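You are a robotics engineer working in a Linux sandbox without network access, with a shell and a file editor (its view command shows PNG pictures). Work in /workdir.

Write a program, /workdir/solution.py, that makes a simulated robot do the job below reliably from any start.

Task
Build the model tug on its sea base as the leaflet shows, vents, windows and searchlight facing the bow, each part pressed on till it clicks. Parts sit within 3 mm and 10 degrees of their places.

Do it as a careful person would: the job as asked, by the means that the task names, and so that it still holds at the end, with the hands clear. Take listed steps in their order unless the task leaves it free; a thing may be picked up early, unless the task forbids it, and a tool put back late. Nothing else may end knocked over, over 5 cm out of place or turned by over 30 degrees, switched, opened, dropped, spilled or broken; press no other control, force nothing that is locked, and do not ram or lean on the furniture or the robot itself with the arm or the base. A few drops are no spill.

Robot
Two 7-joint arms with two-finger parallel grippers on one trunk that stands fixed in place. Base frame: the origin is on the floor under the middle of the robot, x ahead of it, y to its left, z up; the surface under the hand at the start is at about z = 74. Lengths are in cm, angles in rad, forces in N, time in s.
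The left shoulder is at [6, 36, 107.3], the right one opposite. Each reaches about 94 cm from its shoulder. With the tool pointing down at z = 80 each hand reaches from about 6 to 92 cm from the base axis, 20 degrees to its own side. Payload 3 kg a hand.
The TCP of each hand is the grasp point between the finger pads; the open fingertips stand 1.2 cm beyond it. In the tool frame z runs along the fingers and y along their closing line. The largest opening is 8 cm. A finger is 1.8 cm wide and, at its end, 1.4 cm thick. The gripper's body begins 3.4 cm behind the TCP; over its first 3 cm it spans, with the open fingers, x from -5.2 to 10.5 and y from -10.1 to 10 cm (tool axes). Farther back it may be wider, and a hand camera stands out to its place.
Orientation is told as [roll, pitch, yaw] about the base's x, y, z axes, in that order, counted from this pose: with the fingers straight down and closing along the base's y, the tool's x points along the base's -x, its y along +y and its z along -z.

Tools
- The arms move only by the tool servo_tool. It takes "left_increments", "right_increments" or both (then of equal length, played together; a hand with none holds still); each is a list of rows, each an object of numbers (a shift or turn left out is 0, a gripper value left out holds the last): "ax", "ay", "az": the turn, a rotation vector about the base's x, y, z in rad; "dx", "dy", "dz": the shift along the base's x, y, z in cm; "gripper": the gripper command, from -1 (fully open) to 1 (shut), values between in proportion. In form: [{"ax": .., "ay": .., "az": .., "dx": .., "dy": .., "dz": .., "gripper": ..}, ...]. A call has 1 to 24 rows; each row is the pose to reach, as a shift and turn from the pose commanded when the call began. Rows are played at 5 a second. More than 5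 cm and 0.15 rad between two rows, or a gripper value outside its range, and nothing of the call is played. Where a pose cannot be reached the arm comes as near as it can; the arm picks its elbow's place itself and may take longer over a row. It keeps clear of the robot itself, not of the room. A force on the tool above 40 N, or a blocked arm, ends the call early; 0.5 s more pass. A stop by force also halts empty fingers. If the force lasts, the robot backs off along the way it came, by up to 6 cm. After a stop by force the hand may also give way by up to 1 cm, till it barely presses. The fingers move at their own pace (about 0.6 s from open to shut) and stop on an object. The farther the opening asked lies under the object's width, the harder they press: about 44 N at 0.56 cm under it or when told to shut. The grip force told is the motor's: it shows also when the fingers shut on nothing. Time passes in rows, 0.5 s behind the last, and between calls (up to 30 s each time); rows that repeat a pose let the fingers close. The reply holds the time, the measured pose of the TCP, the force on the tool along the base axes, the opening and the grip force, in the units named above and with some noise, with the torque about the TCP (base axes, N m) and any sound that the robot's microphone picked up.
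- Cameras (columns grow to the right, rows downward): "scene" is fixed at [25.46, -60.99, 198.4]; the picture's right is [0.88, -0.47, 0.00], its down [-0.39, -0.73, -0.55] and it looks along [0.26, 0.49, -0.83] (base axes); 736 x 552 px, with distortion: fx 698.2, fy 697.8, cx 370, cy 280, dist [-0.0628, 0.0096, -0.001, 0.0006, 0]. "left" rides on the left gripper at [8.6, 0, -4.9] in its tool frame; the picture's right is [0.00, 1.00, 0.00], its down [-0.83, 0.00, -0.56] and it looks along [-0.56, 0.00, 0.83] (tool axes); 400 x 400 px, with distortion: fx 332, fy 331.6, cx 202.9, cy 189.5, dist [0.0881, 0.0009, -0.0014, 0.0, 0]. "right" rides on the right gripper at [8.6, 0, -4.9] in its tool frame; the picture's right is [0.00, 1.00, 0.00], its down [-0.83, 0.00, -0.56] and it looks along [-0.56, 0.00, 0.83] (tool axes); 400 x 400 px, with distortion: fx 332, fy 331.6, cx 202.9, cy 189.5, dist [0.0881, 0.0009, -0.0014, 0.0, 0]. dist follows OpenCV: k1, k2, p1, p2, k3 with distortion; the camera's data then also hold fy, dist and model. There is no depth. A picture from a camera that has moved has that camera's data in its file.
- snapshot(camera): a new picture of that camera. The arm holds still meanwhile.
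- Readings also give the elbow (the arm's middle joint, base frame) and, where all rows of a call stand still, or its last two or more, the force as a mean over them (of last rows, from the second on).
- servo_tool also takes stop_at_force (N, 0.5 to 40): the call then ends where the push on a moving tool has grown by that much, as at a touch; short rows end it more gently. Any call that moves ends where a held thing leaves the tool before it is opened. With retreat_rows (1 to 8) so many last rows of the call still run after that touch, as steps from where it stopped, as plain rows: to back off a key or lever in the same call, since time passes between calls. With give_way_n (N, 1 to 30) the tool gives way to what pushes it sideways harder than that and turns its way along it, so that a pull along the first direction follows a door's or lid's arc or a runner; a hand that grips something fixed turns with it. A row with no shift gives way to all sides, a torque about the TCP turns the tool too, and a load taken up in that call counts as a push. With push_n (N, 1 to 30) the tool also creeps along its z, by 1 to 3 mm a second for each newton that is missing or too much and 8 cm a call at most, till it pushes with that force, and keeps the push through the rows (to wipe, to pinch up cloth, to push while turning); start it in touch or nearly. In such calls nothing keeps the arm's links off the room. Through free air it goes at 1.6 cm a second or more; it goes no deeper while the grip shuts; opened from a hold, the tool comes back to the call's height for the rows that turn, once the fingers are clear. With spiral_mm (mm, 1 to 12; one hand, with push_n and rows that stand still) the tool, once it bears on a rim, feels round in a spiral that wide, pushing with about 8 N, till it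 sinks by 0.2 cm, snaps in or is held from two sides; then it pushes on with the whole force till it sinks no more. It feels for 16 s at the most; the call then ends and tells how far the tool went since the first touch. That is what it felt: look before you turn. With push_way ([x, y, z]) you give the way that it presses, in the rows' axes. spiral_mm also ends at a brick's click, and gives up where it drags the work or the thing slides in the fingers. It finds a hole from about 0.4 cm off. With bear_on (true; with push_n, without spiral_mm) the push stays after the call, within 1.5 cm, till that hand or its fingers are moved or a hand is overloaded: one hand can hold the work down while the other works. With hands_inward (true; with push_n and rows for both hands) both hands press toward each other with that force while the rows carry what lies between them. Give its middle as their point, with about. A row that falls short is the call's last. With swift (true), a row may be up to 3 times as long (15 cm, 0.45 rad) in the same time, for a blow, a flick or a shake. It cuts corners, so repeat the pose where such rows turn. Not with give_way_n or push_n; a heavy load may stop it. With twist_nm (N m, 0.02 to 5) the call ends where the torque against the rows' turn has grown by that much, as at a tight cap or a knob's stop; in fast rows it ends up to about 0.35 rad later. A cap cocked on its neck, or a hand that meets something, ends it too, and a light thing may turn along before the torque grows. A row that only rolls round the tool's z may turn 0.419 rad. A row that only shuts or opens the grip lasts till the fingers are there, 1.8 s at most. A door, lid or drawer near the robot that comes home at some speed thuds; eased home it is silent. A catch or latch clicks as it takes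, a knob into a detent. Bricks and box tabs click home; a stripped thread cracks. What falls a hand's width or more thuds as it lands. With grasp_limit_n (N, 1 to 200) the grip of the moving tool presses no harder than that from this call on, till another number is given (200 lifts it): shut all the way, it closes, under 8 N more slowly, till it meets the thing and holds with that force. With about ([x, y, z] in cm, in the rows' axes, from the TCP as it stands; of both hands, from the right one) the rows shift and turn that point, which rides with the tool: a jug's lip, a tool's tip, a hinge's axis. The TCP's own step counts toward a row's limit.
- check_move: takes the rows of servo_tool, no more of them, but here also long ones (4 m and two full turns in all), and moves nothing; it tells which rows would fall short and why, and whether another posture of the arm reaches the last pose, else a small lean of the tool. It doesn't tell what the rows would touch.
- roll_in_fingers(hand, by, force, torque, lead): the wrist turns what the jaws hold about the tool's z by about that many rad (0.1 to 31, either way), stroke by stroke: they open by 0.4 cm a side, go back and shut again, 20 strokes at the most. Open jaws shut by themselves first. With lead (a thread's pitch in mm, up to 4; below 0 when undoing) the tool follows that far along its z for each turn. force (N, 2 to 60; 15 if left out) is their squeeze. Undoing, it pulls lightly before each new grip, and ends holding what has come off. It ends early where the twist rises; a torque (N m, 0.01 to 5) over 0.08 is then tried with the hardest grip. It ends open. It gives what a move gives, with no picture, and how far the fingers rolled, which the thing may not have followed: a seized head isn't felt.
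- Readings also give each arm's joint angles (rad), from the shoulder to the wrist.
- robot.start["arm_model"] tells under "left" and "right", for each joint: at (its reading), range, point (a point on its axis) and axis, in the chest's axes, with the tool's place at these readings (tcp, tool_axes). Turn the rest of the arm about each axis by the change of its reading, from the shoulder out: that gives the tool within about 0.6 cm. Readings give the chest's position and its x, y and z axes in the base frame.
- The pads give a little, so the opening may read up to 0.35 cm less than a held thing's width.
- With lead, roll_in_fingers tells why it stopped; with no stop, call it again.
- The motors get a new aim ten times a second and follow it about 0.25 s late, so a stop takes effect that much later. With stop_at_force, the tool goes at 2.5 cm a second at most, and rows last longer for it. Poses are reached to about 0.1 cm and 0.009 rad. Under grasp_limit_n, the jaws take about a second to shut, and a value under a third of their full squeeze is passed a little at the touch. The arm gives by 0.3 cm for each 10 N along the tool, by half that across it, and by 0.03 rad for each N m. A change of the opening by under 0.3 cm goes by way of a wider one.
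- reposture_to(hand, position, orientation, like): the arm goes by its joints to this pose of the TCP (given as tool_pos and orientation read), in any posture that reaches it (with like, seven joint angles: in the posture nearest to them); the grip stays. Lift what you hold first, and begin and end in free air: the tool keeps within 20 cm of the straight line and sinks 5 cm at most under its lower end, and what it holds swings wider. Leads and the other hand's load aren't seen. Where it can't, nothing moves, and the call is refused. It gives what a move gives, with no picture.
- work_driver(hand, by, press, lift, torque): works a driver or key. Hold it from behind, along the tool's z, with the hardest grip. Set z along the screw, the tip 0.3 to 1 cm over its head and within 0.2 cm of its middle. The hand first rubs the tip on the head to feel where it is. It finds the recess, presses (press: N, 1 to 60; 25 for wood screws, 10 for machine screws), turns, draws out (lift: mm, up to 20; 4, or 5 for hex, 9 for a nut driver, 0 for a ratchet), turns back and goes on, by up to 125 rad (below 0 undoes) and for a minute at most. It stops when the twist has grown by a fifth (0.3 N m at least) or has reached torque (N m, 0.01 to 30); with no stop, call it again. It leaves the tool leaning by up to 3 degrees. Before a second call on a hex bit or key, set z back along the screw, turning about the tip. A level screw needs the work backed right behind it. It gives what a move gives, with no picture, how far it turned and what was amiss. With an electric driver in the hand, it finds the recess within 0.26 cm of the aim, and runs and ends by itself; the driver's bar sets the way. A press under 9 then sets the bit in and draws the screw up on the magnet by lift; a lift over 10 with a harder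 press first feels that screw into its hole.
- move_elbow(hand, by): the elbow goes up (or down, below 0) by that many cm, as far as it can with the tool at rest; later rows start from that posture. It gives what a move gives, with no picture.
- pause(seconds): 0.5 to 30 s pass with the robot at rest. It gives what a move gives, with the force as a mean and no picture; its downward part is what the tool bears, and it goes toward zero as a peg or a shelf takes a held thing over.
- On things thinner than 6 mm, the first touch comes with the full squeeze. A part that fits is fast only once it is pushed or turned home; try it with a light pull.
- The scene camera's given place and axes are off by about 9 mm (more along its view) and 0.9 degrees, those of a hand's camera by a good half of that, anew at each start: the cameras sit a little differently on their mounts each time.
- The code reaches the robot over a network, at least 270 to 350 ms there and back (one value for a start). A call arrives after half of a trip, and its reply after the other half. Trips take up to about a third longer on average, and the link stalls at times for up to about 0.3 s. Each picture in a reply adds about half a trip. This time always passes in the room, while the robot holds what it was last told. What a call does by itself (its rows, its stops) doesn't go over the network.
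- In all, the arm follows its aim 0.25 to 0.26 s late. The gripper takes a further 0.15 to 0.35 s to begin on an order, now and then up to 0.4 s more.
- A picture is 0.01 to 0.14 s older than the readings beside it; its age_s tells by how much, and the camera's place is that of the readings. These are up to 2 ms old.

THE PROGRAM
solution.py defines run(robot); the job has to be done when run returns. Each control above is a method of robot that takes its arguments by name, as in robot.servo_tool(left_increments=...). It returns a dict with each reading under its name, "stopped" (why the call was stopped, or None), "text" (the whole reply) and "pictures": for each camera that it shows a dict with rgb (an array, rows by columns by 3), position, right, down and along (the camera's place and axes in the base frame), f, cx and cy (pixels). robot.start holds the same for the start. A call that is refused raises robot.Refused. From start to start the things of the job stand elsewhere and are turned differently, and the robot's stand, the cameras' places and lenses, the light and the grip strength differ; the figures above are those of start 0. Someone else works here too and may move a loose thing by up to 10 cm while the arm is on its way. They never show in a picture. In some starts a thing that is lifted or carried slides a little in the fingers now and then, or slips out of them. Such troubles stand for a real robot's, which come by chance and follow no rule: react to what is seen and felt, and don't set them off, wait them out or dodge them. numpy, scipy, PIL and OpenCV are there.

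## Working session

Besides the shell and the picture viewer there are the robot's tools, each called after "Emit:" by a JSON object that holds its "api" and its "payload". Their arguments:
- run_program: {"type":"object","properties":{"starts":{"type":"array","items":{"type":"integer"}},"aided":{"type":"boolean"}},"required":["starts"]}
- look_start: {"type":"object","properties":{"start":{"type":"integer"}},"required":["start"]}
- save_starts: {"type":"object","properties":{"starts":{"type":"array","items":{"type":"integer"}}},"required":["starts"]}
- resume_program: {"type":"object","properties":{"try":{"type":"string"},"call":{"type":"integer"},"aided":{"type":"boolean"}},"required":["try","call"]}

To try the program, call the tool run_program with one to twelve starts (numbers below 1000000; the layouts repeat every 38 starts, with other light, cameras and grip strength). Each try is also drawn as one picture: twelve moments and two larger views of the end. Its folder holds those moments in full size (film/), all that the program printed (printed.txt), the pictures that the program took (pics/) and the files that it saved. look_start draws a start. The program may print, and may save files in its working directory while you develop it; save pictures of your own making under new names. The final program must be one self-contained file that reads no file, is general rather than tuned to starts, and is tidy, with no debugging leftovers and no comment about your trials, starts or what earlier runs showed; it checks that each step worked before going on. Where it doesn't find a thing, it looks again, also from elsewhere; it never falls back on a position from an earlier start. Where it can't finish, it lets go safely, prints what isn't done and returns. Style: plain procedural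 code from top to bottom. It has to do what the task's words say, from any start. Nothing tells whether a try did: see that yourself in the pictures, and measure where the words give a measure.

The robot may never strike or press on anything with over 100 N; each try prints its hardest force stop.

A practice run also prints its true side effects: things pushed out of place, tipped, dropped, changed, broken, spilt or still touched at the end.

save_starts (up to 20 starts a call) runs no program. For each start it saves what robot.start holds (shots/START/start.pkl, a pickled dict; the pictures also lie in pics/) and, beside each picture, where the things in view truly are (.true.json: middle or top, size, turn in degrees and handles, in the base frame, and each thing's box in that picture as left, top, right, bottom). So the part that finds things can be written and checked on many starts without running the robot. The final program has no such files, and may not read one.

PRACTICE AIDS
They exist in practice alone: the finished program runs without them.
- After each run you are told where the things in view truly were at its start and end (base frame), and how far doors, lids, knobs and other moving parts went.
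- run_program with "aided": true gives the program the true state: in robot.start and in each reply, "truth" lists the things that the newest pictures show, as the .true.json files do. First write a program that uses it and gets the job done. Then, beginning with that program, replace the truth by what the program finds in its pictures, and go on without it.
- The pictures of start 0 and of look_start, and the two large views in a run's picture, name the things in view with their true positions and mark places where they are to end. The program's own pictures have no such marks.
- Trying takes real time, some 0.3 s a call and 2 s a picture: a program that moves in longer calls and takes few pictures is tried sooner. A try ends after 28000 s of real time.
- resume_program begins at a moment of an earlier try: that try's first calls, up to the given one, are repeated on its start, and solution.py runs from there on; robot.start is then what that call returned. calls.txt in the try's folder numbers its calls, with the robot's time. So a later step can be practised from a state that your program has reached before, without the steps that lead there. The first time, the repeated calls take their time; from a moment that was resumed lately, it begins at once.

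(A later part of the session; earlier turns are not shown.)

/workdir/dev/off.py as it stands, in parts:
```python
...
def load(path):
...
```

View /workdir/runs/050_start33/film.png

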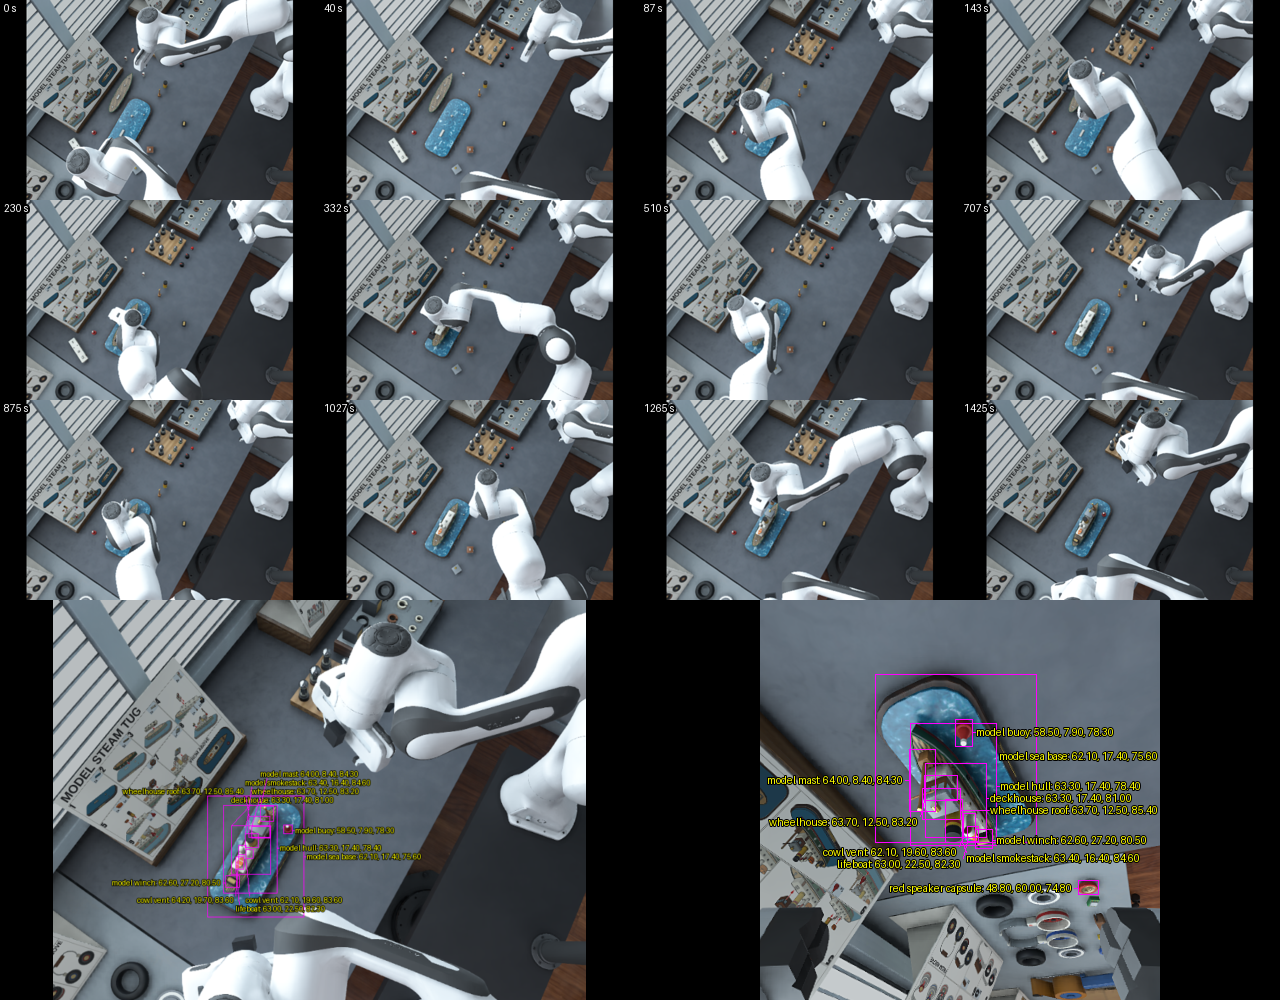

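```bash
cd /workdir && cat > dev/t70.py <<'EOF'
import numpy as np
E={28:"60.1 -9.8 75.6 -87;61.3 -9.7 78.4 -87;61.3 -9.7 81.0 -87;61.5 -14.7 83.2 -87;61.5 -14.7 85.4 -87;60.1 -7.6 83.6 -86;62.2 -7.5 83.6 -88;61.3 -10.7 84.6 -87;61.0 -4.6 82.3 -87;60.7 0.1 80.5 -86;61.8 -18.8 84.3 -88;56.2 -19.2 78.3 90",
29:"58.9 10.8 75.6 -138;59.7 9.9 78.4 -138;59.7 9.9 81.0 -138;56.0 6.6 83.2 -138;56.0 6.6 85.4 -137;60.6 12.2 83.6 -137;62.1 10.6 83.6 -138;59.0 9.2 84.6 41;63.5 13.4 82.3 43;67.0 16.5 80.5 -138;53.0 3.8 84.3 -137;49.2 7.8 78.3 41",
30:"49.4 -7.0 75.6 96;48.2 -7.1 78.4 96;48.2 -7.1 81.0 96;47.7 -2.1 83.2 96;47.7 -2.1 85.4 96;47.4 -9.4 83.6 95;49.5 -9.2 83.6 92;48.1 -6.1 84.6 6;48.7 -12.2 82.3 96;49.2 -16.9 80.5 96;47.3 1.9 84.3 -76;52.7 2.6 78.3 -175",
31:"62.1 13.0 75.6 -90;63.3 13.0 78.4 -90;63.3 13.0 81.0 -90;63.3 8.0 83.2 -90;63.3 8.0 85.4 -90;62.3 15.2 83.6 -91;64.4 15.2 83.6 -91;63.3 12.0 84.6 -91;63.3 18.1 82.3 -90;63.3 22.8 80.5 -90;63.3 3.9 84.3 90;57.8 3.9 78.3 -89",
32:"56.4 -12.5 75.6 21;56.0 -11.3 78.4 20;56.0 -11.3 81.0 20;60.7 -9.6 83.2 21;60.7 -9.6 85.4 20;53.6 -11.1 83.6 21;54.3 -13.1 83.6 15;56.9 -11.0 84.6 -160;51.2 -13.1 82.3 -160;46.8 -14.8 80.5 21;64.5 -8.2 84.3 -160;66.5 -13.3 78.3 -70",
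33:"62.1 17.4 75.6 -86;63.3 17.4 78.4 -86;63.3 17.4 81.0 -86;63.7 12.5 83.2 -86;63.7 12.5 85.4 -86;62.1 19.6 83.6 -84;64.2 19.7 83.6 -86;63.4 16.4 84.6 -86;63.0 22.5 82.3 94;62.6 27.2 80.5 -86;64.0 8.4 84.3 95;58.5 7.9 78.3 94",
34:"62.1 13.0 75.6 -90;63.3 13.0 78.4 -90;63.3 13.0 81.0 -90;63.3 8.0 83.2 -90;63.3 8.0 85.4 -90;64.4 15.2 83.6 -91;62.3 15.2 83.6 -92;63.3 12.0 84.6 -1;63.4 18.1 82.3 90;63.4 22.8 80.5 90;63.3 3.9 84.3 -90;57.8 3.8 78.3 0",
35:"63.9 17.0 75.6 -93;65.1 16.9 78.4 -93;65.1 16.9 81.0 -93;64.8 11.9 83.2 -94;64.8 11.9 85.4 -94;66.3 19.0 83.6 -92;64.2 19.1 83.6 -93;65.1 15.9 84.6 -94;65.4 22.0 82.3 -93;65.6 26.7 80.5 87;64.6 7.8 84.3 -93;59.1 8.0 78.3 178",
36:"48.4 14.3 75.6 -155;48.9 13.2 78.4 -155;48.9 13.2 81.0 -156;44.3 11.2 83.2 -156;44.3 11.2 85.4 -155;50.5 15.1 83.6 -158;51.3 13.2 83.6 -154;48.0 12.8 84.6 -157;53.5 15.3 82.3 25;57.8 17.3 80.5 25;40.6 9.4 84.3 -155;38.2 14.4 78.3 -63",
37:"67.1 18.0 75.6 -90;68.3 18.0 78.4 -90;68.3 18.0 81.0 -90;68.3 13.0 83.2 -90;68.3 13.0 85.4 -91;67.3 20.2 83.6 -87;69.4 20.2 83.6 -90;68.3 17.0 84.6 -1;68.3 23.1 82.3 -90;68.4 27.8 80.5 90;68.3 8.9 84.3 89;62.8 8.8 78.3 -89"}
S=[('hull',0,1.2,78.4,1),('deck',0,1.2,81,1),('wheel',5,1.2,83.2,1),('roof',5,1.2,85.4,1),('vent',-2.2,None,83.6,1),('vent',-2.2,None,83.6,1),('stack',1,1.2,84.6,4),('life',-5.1,1.2,82.3,2),('winch',-9.8,1.2,80.5,2),('mast',9.1,1.2,84.3,2),('buoy',9.2,-4.3,78.3,4)]
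for s,t in E.items():
    a=np.array([r.split() for r in t.split(';')],float); b=a[0]; c,n=np.cos(np.radians(b[3])),np.sin(np.radians(b[3])); out=[]
    for r,(k,x,y,z,m) in zip(a[1:],S):
        d=r[:2]-b[:2]; l=np.array([c*d[0]+n*d[1],-n*d[0]+c*d[1]])
        if y is None: y=2.25 if l[1]>1.2 else 0.15
        out.append((k,np.linalg.norm([l[0]-x,l[1]-y,r[2]-z]),abs(((r[3]-b[3])*m+180)%360-180)/m))
    p=max(out,key=lambda o:o[1]); q=max(out,key=lambda o:o[2]); print(s,f"worst place {p[0]} {p[1]*10:.1f} mm, worst turn {q[0]} {q[2]:.0f} deg")
EOF
python3 dev/t70.py; cat runs/050_start30/pics/$(ls runs/050_start30/pics | grep json | sed -n 40p); wc -c runs/050_start*/printed.txt; cmp solution.py runs/050_start30/solution.py && echo same
cat > dev/t71.py <<'EOF'
import json,glob,numpy as np,os
for d in sorted(glob.glob('runs/050_*')):
    fs=sorted(f for f in glob.glob(d+'/pics/*.json') if 'scene' not in f and 'true' not in f)
    J=[json.load(open(f)) for f in fs]; out=[]
    P=np.array([j['position'] for j in J]); A=np.array([j['along'] for j in J])
    i=33
    while i<len(J)-2:
        M=sum(np.eye(3)-np.outer(a,a) for a in A[i:i+3]); b=sum((np.eye(3)-np.outer(a,a))@p for a,p in zip(A[i:i+3],P[i:i+3]))
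        if np.linalg.eigvalsh(M)[0]>0.02:
            x=np.linalg.solve(M,b); res=max(np.linalg.norm(np.cross(x-p,a)) for a,p in zip(A[i:i+3],P[i:i+3]))
            if res<0.4 and np.linalg.norm(x-P[i])>17: out.append(f"{os.path.basename(fs[i])[:-5]}@{x.round(0)}d{np.linalg.norm(x-P[i]):.0f}"); i+=2
        i+=1
    print(d[-2:],len(J),out)
EOF
python3 dev/t71.py
```

```text
28 worst place winch 1.0 mm, worst turn buoy 3 deg
29 worst place life 0.8 mm, worst turn roof 1 deg
30 worst place wheel 0.6 mm, worst turn mast 8 deg
31 worst place buoy 1.0 mm, worst turn vent 1 deg
32 worst place life 1.1 mm, worst turn vent 6 deg
33 worst place life 0.9 mm, worst turn vent 2 deg
34 worst place winch 1.0 mm, worst turn vent 2 deg
35 worst place vent 1.0 mm, worst turn wheel 1 deg
36 worst place wheel 1.3 mm, worst turn vent 3 deg
37 worst place winch 1.0 mm, worst turn vent 3 deg
{"position": [76.35, -18.7, 81.3], "right": [-0.9649, -0.0213, -0.2621], "down": [-0.1656, 0.8233, 0.5429], "along": [0.2042, 0.5672, -0.7979], "f": 332.0, "cx": 202.9, "cy": 189.5, "fy": 331.6, "dist": [0.0881, 0.0009, -0.0014, 0.0, 0], "model": "radial", "age_s": 0.037}0 runs/050_start28/printed.txt
0 runs/050_start29/printed.txt
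0 runs/050_start30/printed.txt
0 runs/050_start31/printed.txt
0 runs/050_start32/printed.txt
0 runs/050_start33/printed.txt
0 runs/050_start34/printed.txt
0 runs/050_start35/printed.txt
0 runs/050_start36/printed.txt
0 runs/050_start37/printed.txt
0 total
same
28 90 ['131_left@[ 60. -10.  74.]d40']
29 75 []
30 87 ['103_right@[50. -7. 74.]d40']
31 104 ['118_left@[77.  8. 74.]d36', '127_left@[77.  8. 76.]d35', '160_left@[62. 13. 74.]d40', '305_right@[ 55. -24.  74.]d36', '313_right@[ 51. -24.  75.]d23', '341_right@[ 51. -15.  74.]d36', '348_right@[ 50. -14.  77.]d23']
32 78 []
33 119 ['129_left@[62. 17. 74.]d40', '265_right@[62. 17. 77.]d31', '275_left@[62. 17. 77.]d31', '282_left@[72. 23. 74.]d22', '315_right@[ 48. -10.  74.]d36', '322_right@[ 48. -10.  75.]d21', '348_right@[ 68. -11.  74.]d36', '355_right@[ 68. -11.  76.]d21', '408_right@[ 80. -19.  74.]d36', '416_right@[ 81. -20.  75.]d21']
34 75 []
35 93 ['116_left@[77. 13. 74.]d36', '124_left@[77. 13. 76.]d35', '154_left@[64. 17. 74.]d40', '182_left@[81. 39. 74.]d36', '190_left@[83. 40. 76.]d28']
36 105 ['241_right@[ 65. -12.  74.]d36', '249_right@[68. -4. 75.]d23', '264_right@[67. -7. 74.]d36', '272_right@[ 71. -14.  75.]d23', '297_right@[ 55. -13.  74.]d36', '304_right@[ 55. -13.  77.]d23', '458_left@[68. 12. 74.]d36', '466_left@[71. 26. 76.]d22']
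37 81 ['125_left@[67. 18. 74.]d40']
```

```bash
cd /workdir && cat > dev/t72.py <<'EOF'
import glob,os,cv2,numpy as np
eps=[(31,118,127),(31,305,313),(31,341,348),(33,265,282),(33,315,322),(33,348,355),(33,408,416),(35,116,124),(35,182,190),(36,241,249),(36,264,272),(36,297,304),(36,458,466)]
tiles=[]
for s,a,b in eps:
    fs=sorted(f for f in glob.glob(f'runs/050_start{s}/pics/*.png') if 'scene' not in f); ns=[int(os.path.basename(f)[:3]) for f in fs]
    i,j=ns.index(a),ns.index(b); row=[]
    for k in (i-1,j+1):
        im=cv2.resize(np.clip(cv2.imread(fs[k])*1.25,0,255).astype(np.uint8),(260,260),interpolation=cv2.INTER_AREA)[::-1,::-1].copy()
        cv2.putText(im,f"{s} #{ns[k]} {'before' if k<i else 'found'}",(4,16),0,0.5,(0,255,255),1); row.append(im)
    tiles.append(np.hstack(row))
tiles+= [tiles[0]*0]*(-len(tiles)%3)
cv2.imwrite('/workdir/dev/searches_050.png',np.vstack([np.hstack(tiles[k:k+3]) for k in range(0,len(tiles),3)]))
EOF
python3 dev/t72.py
```

```text
(no output)
```

View /workdir/dev/searches_050.png

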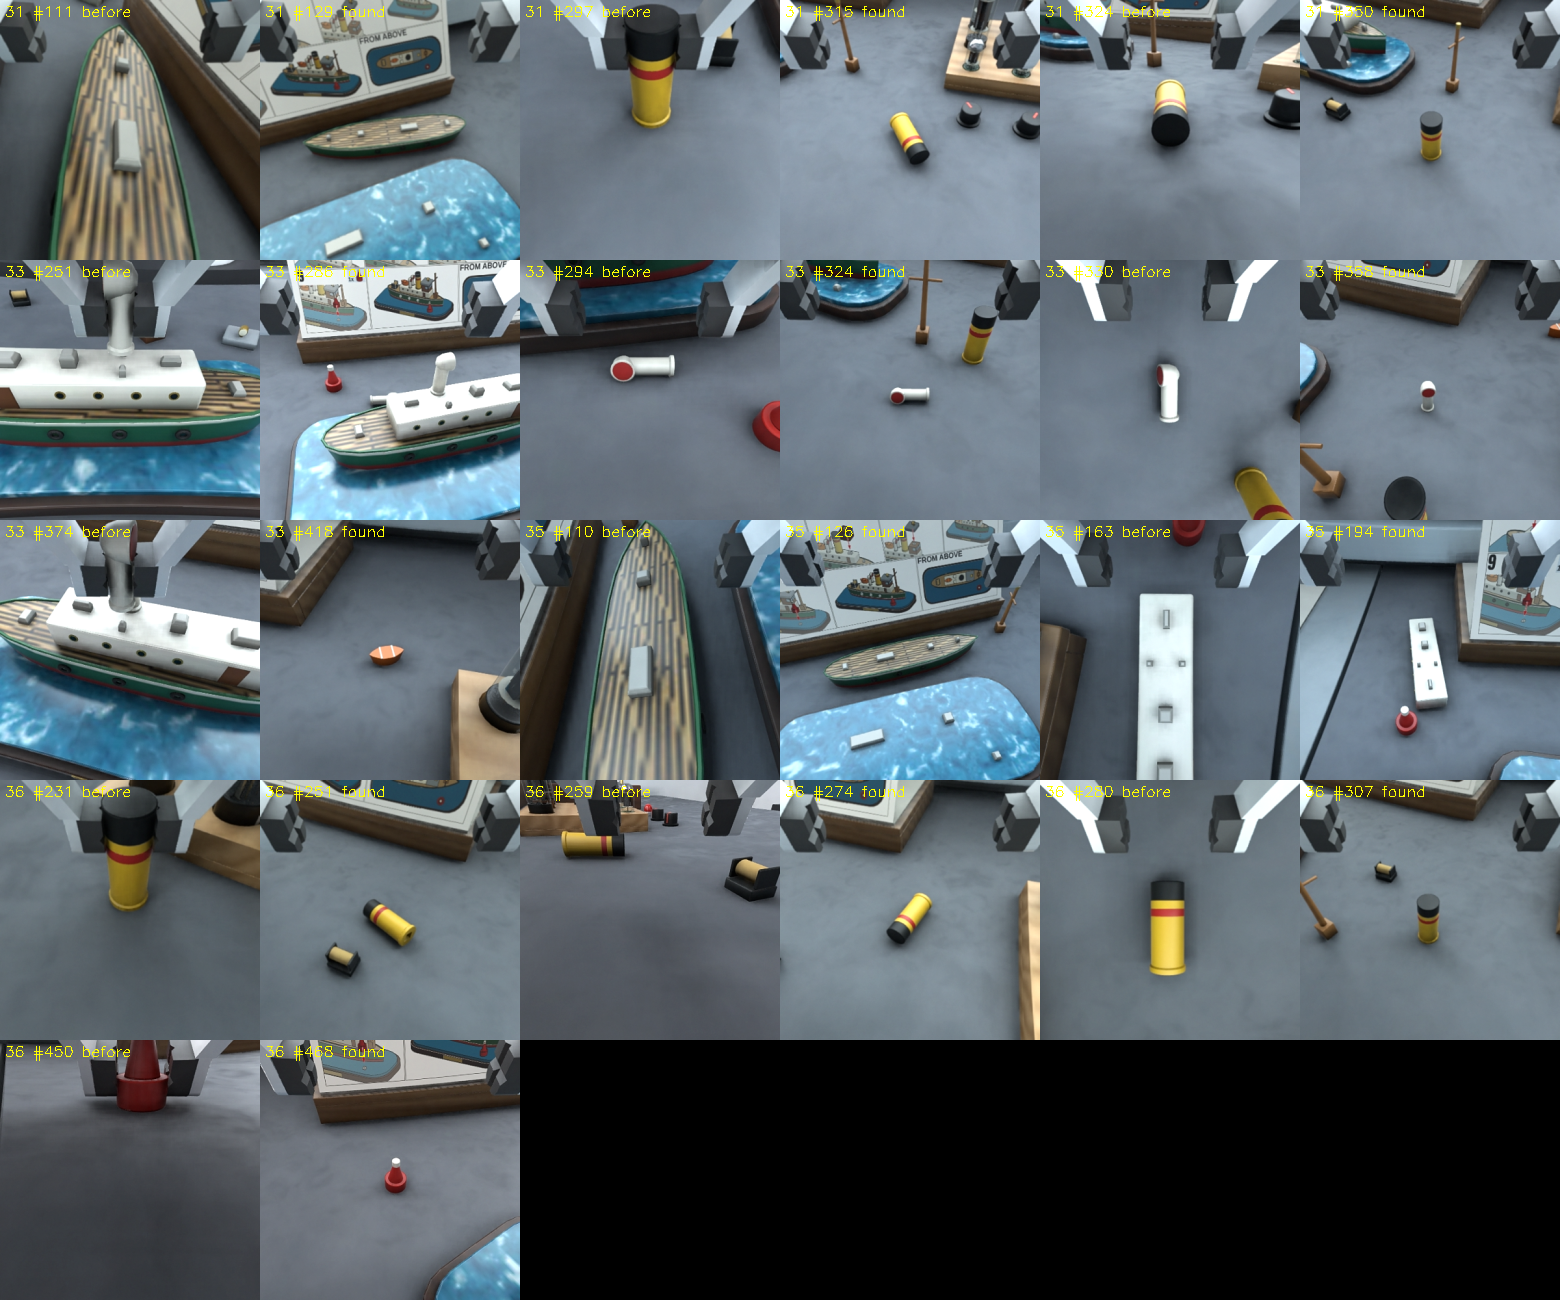

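```bash
cd /workdir && cat > dev/t73.py <<'EOF'
import pickle,glob,numpy as np,collections
Z={'model mast':(84.3,2),'cowl vent':(83.6,1),'lifeboat':(82.3,2),'model winch':(80.5,2),'wheelhouse roof':(85.4,1),'model buoy':(78.3,4),'model smokestack':(84.6,4)}
R=collections.defaultdict(list)
for p in sorted(glob.glob('runs/0[34]*/log.pkl')):
    try: D=pickle.load(open(p,'rb'))
    except Exception: continue
    v=next((v for v in D['log'][::-1] if any(t['name']=='model sea base' for t in v.get('truth') or [])),None)
    if not v: continue
    b=next(t for t in v['truth'] if t['name']=='model sea base')
    for t in v['truth']:
        if t['name'] in Z and abs(t['centre'][2]-Z[t['name']][0])<0.12:
            m=Z[t['name']][1]; R[t['name']].append(abs(((t['yaw']-b['yaw'])*m+180)%360-180)/m)
for k,a in R.items(): print(k,len(a),np.sort(a)[-8:])
EOF
python3 dev/t73.py; grep -c find_boat runs/048_*/trace.txt | tr '\n' ' '; md5sum solution.py; awk 'length>120' solution.py | wc -l
```

```text
wheelhouse roof 67 [1. 1. 1. 1. 1. 1. 1. 2.]
cowl vent 132 [4. 5. 5. 5. 6. 6. 6. 6.]
model smokestack 65 [1. 1. 1. 1. 1. 1. 2. 2.]
lifeboat 66 [1. 1. 1. 1. 1. 1. 1. 1.]
model winch 63 [1. 1. 1. 1. 1. 1. 1. 2.]
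model mast 65 [2. 2. 2. 2. 2. 2. 2. 6.]
model buoy 19 [1. 2. 2. 2. 2. 3. 4. 4.]
runs/048_start103/trace.txt:0 runs/048_start152/trace.txt:0 runs/048_start153/trace.txt:0 runs/048_start154/trace.txt:0 runs/048_start155/trace.txt:0 runs/048_start156/trace.txt:0 runs/048_start157/trace.txt:0 runs/048_start158/trace.txt:1 26f1acfa03873e43eccd200e0e5568e3  solution.py
0
```

```bash
cd /workdir && cat > dev/t74.py <<'EOF'
import glob,os,cv2,numpy as np
tiles=[]
for s,a in [(28,131),(30,103),(31,160),(33,129),(35,154),(37,125)]:
    fs=sorted(f for f in glob.glob(f'runs/050_start{s}/pics/*.png') if 'scene' not in f); ns=[int(os.path.basename(f)[:3]) for f in fs]
    i=ns.index(a); row=[]
    for k in (i-2,i-1,i+1):
        im=cv2.resize(np.clip(cv2.imread(fs[k])*1.25,0,255).astype(np.uint8),(240,240),interpolation=cv2.INTER_AREA)[::-1,::-1].copy()
        cv2.putText(im,f"{s} {os.path.basename(fs[k])[:-4]}",(4,16),0,0.5,(0,255,255),1); row.append(im)
    tiles.append(np.hstack(row))
top=np.vstack([np.hstack(tiles[k:k+2]) for k in range(0,6,2)])
cv2.imwrite('/workdir/dev/findboat_050.png',top)
ends=[]
for s in range(28,38):
    f=sorted(f for f in glob.glob(f'runs/050_start{s}/pics/*.png') if 'scene' not in f)[-1]
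    im=cv2.resize(np.clip(cv2.imread(f)[70:310,83:323]*1.25,0,255).astype(np.uint8),(310,310),interpolation=cv2.INTER_CUBIC)[::-1,::-1].copy()
    cv2.putText(im,str(s),(4,16),0,0.5,(0,255,255),1); ends.append(im)
cv2.imwrite('/workdir/dev/ends_050.png',np.vstack([np.hstack(ends[:5]),np.hstack(ends[5:])]))
EOF
python3 dev/t74.py
```

```text
(no output)
```

View /workdir/dev/findboat_050.png

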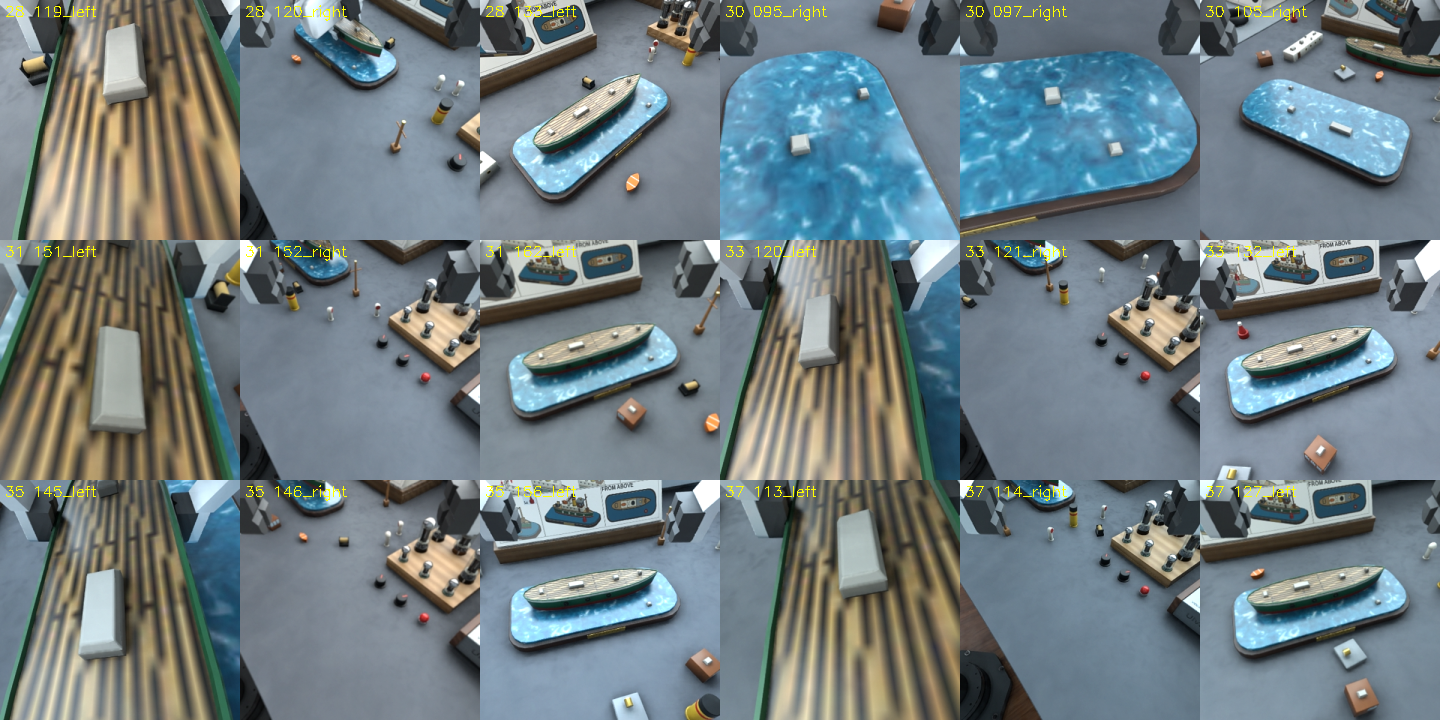

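View /workdir/dev/ends_050.png

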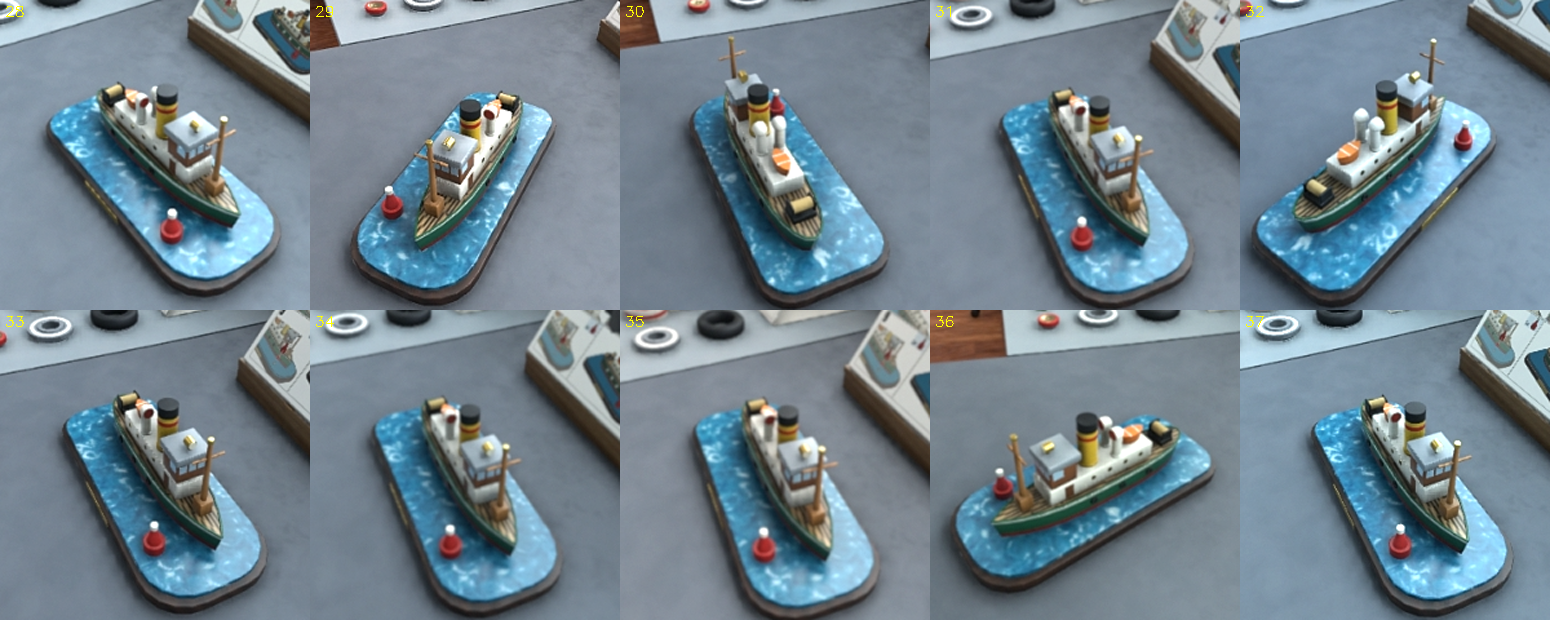

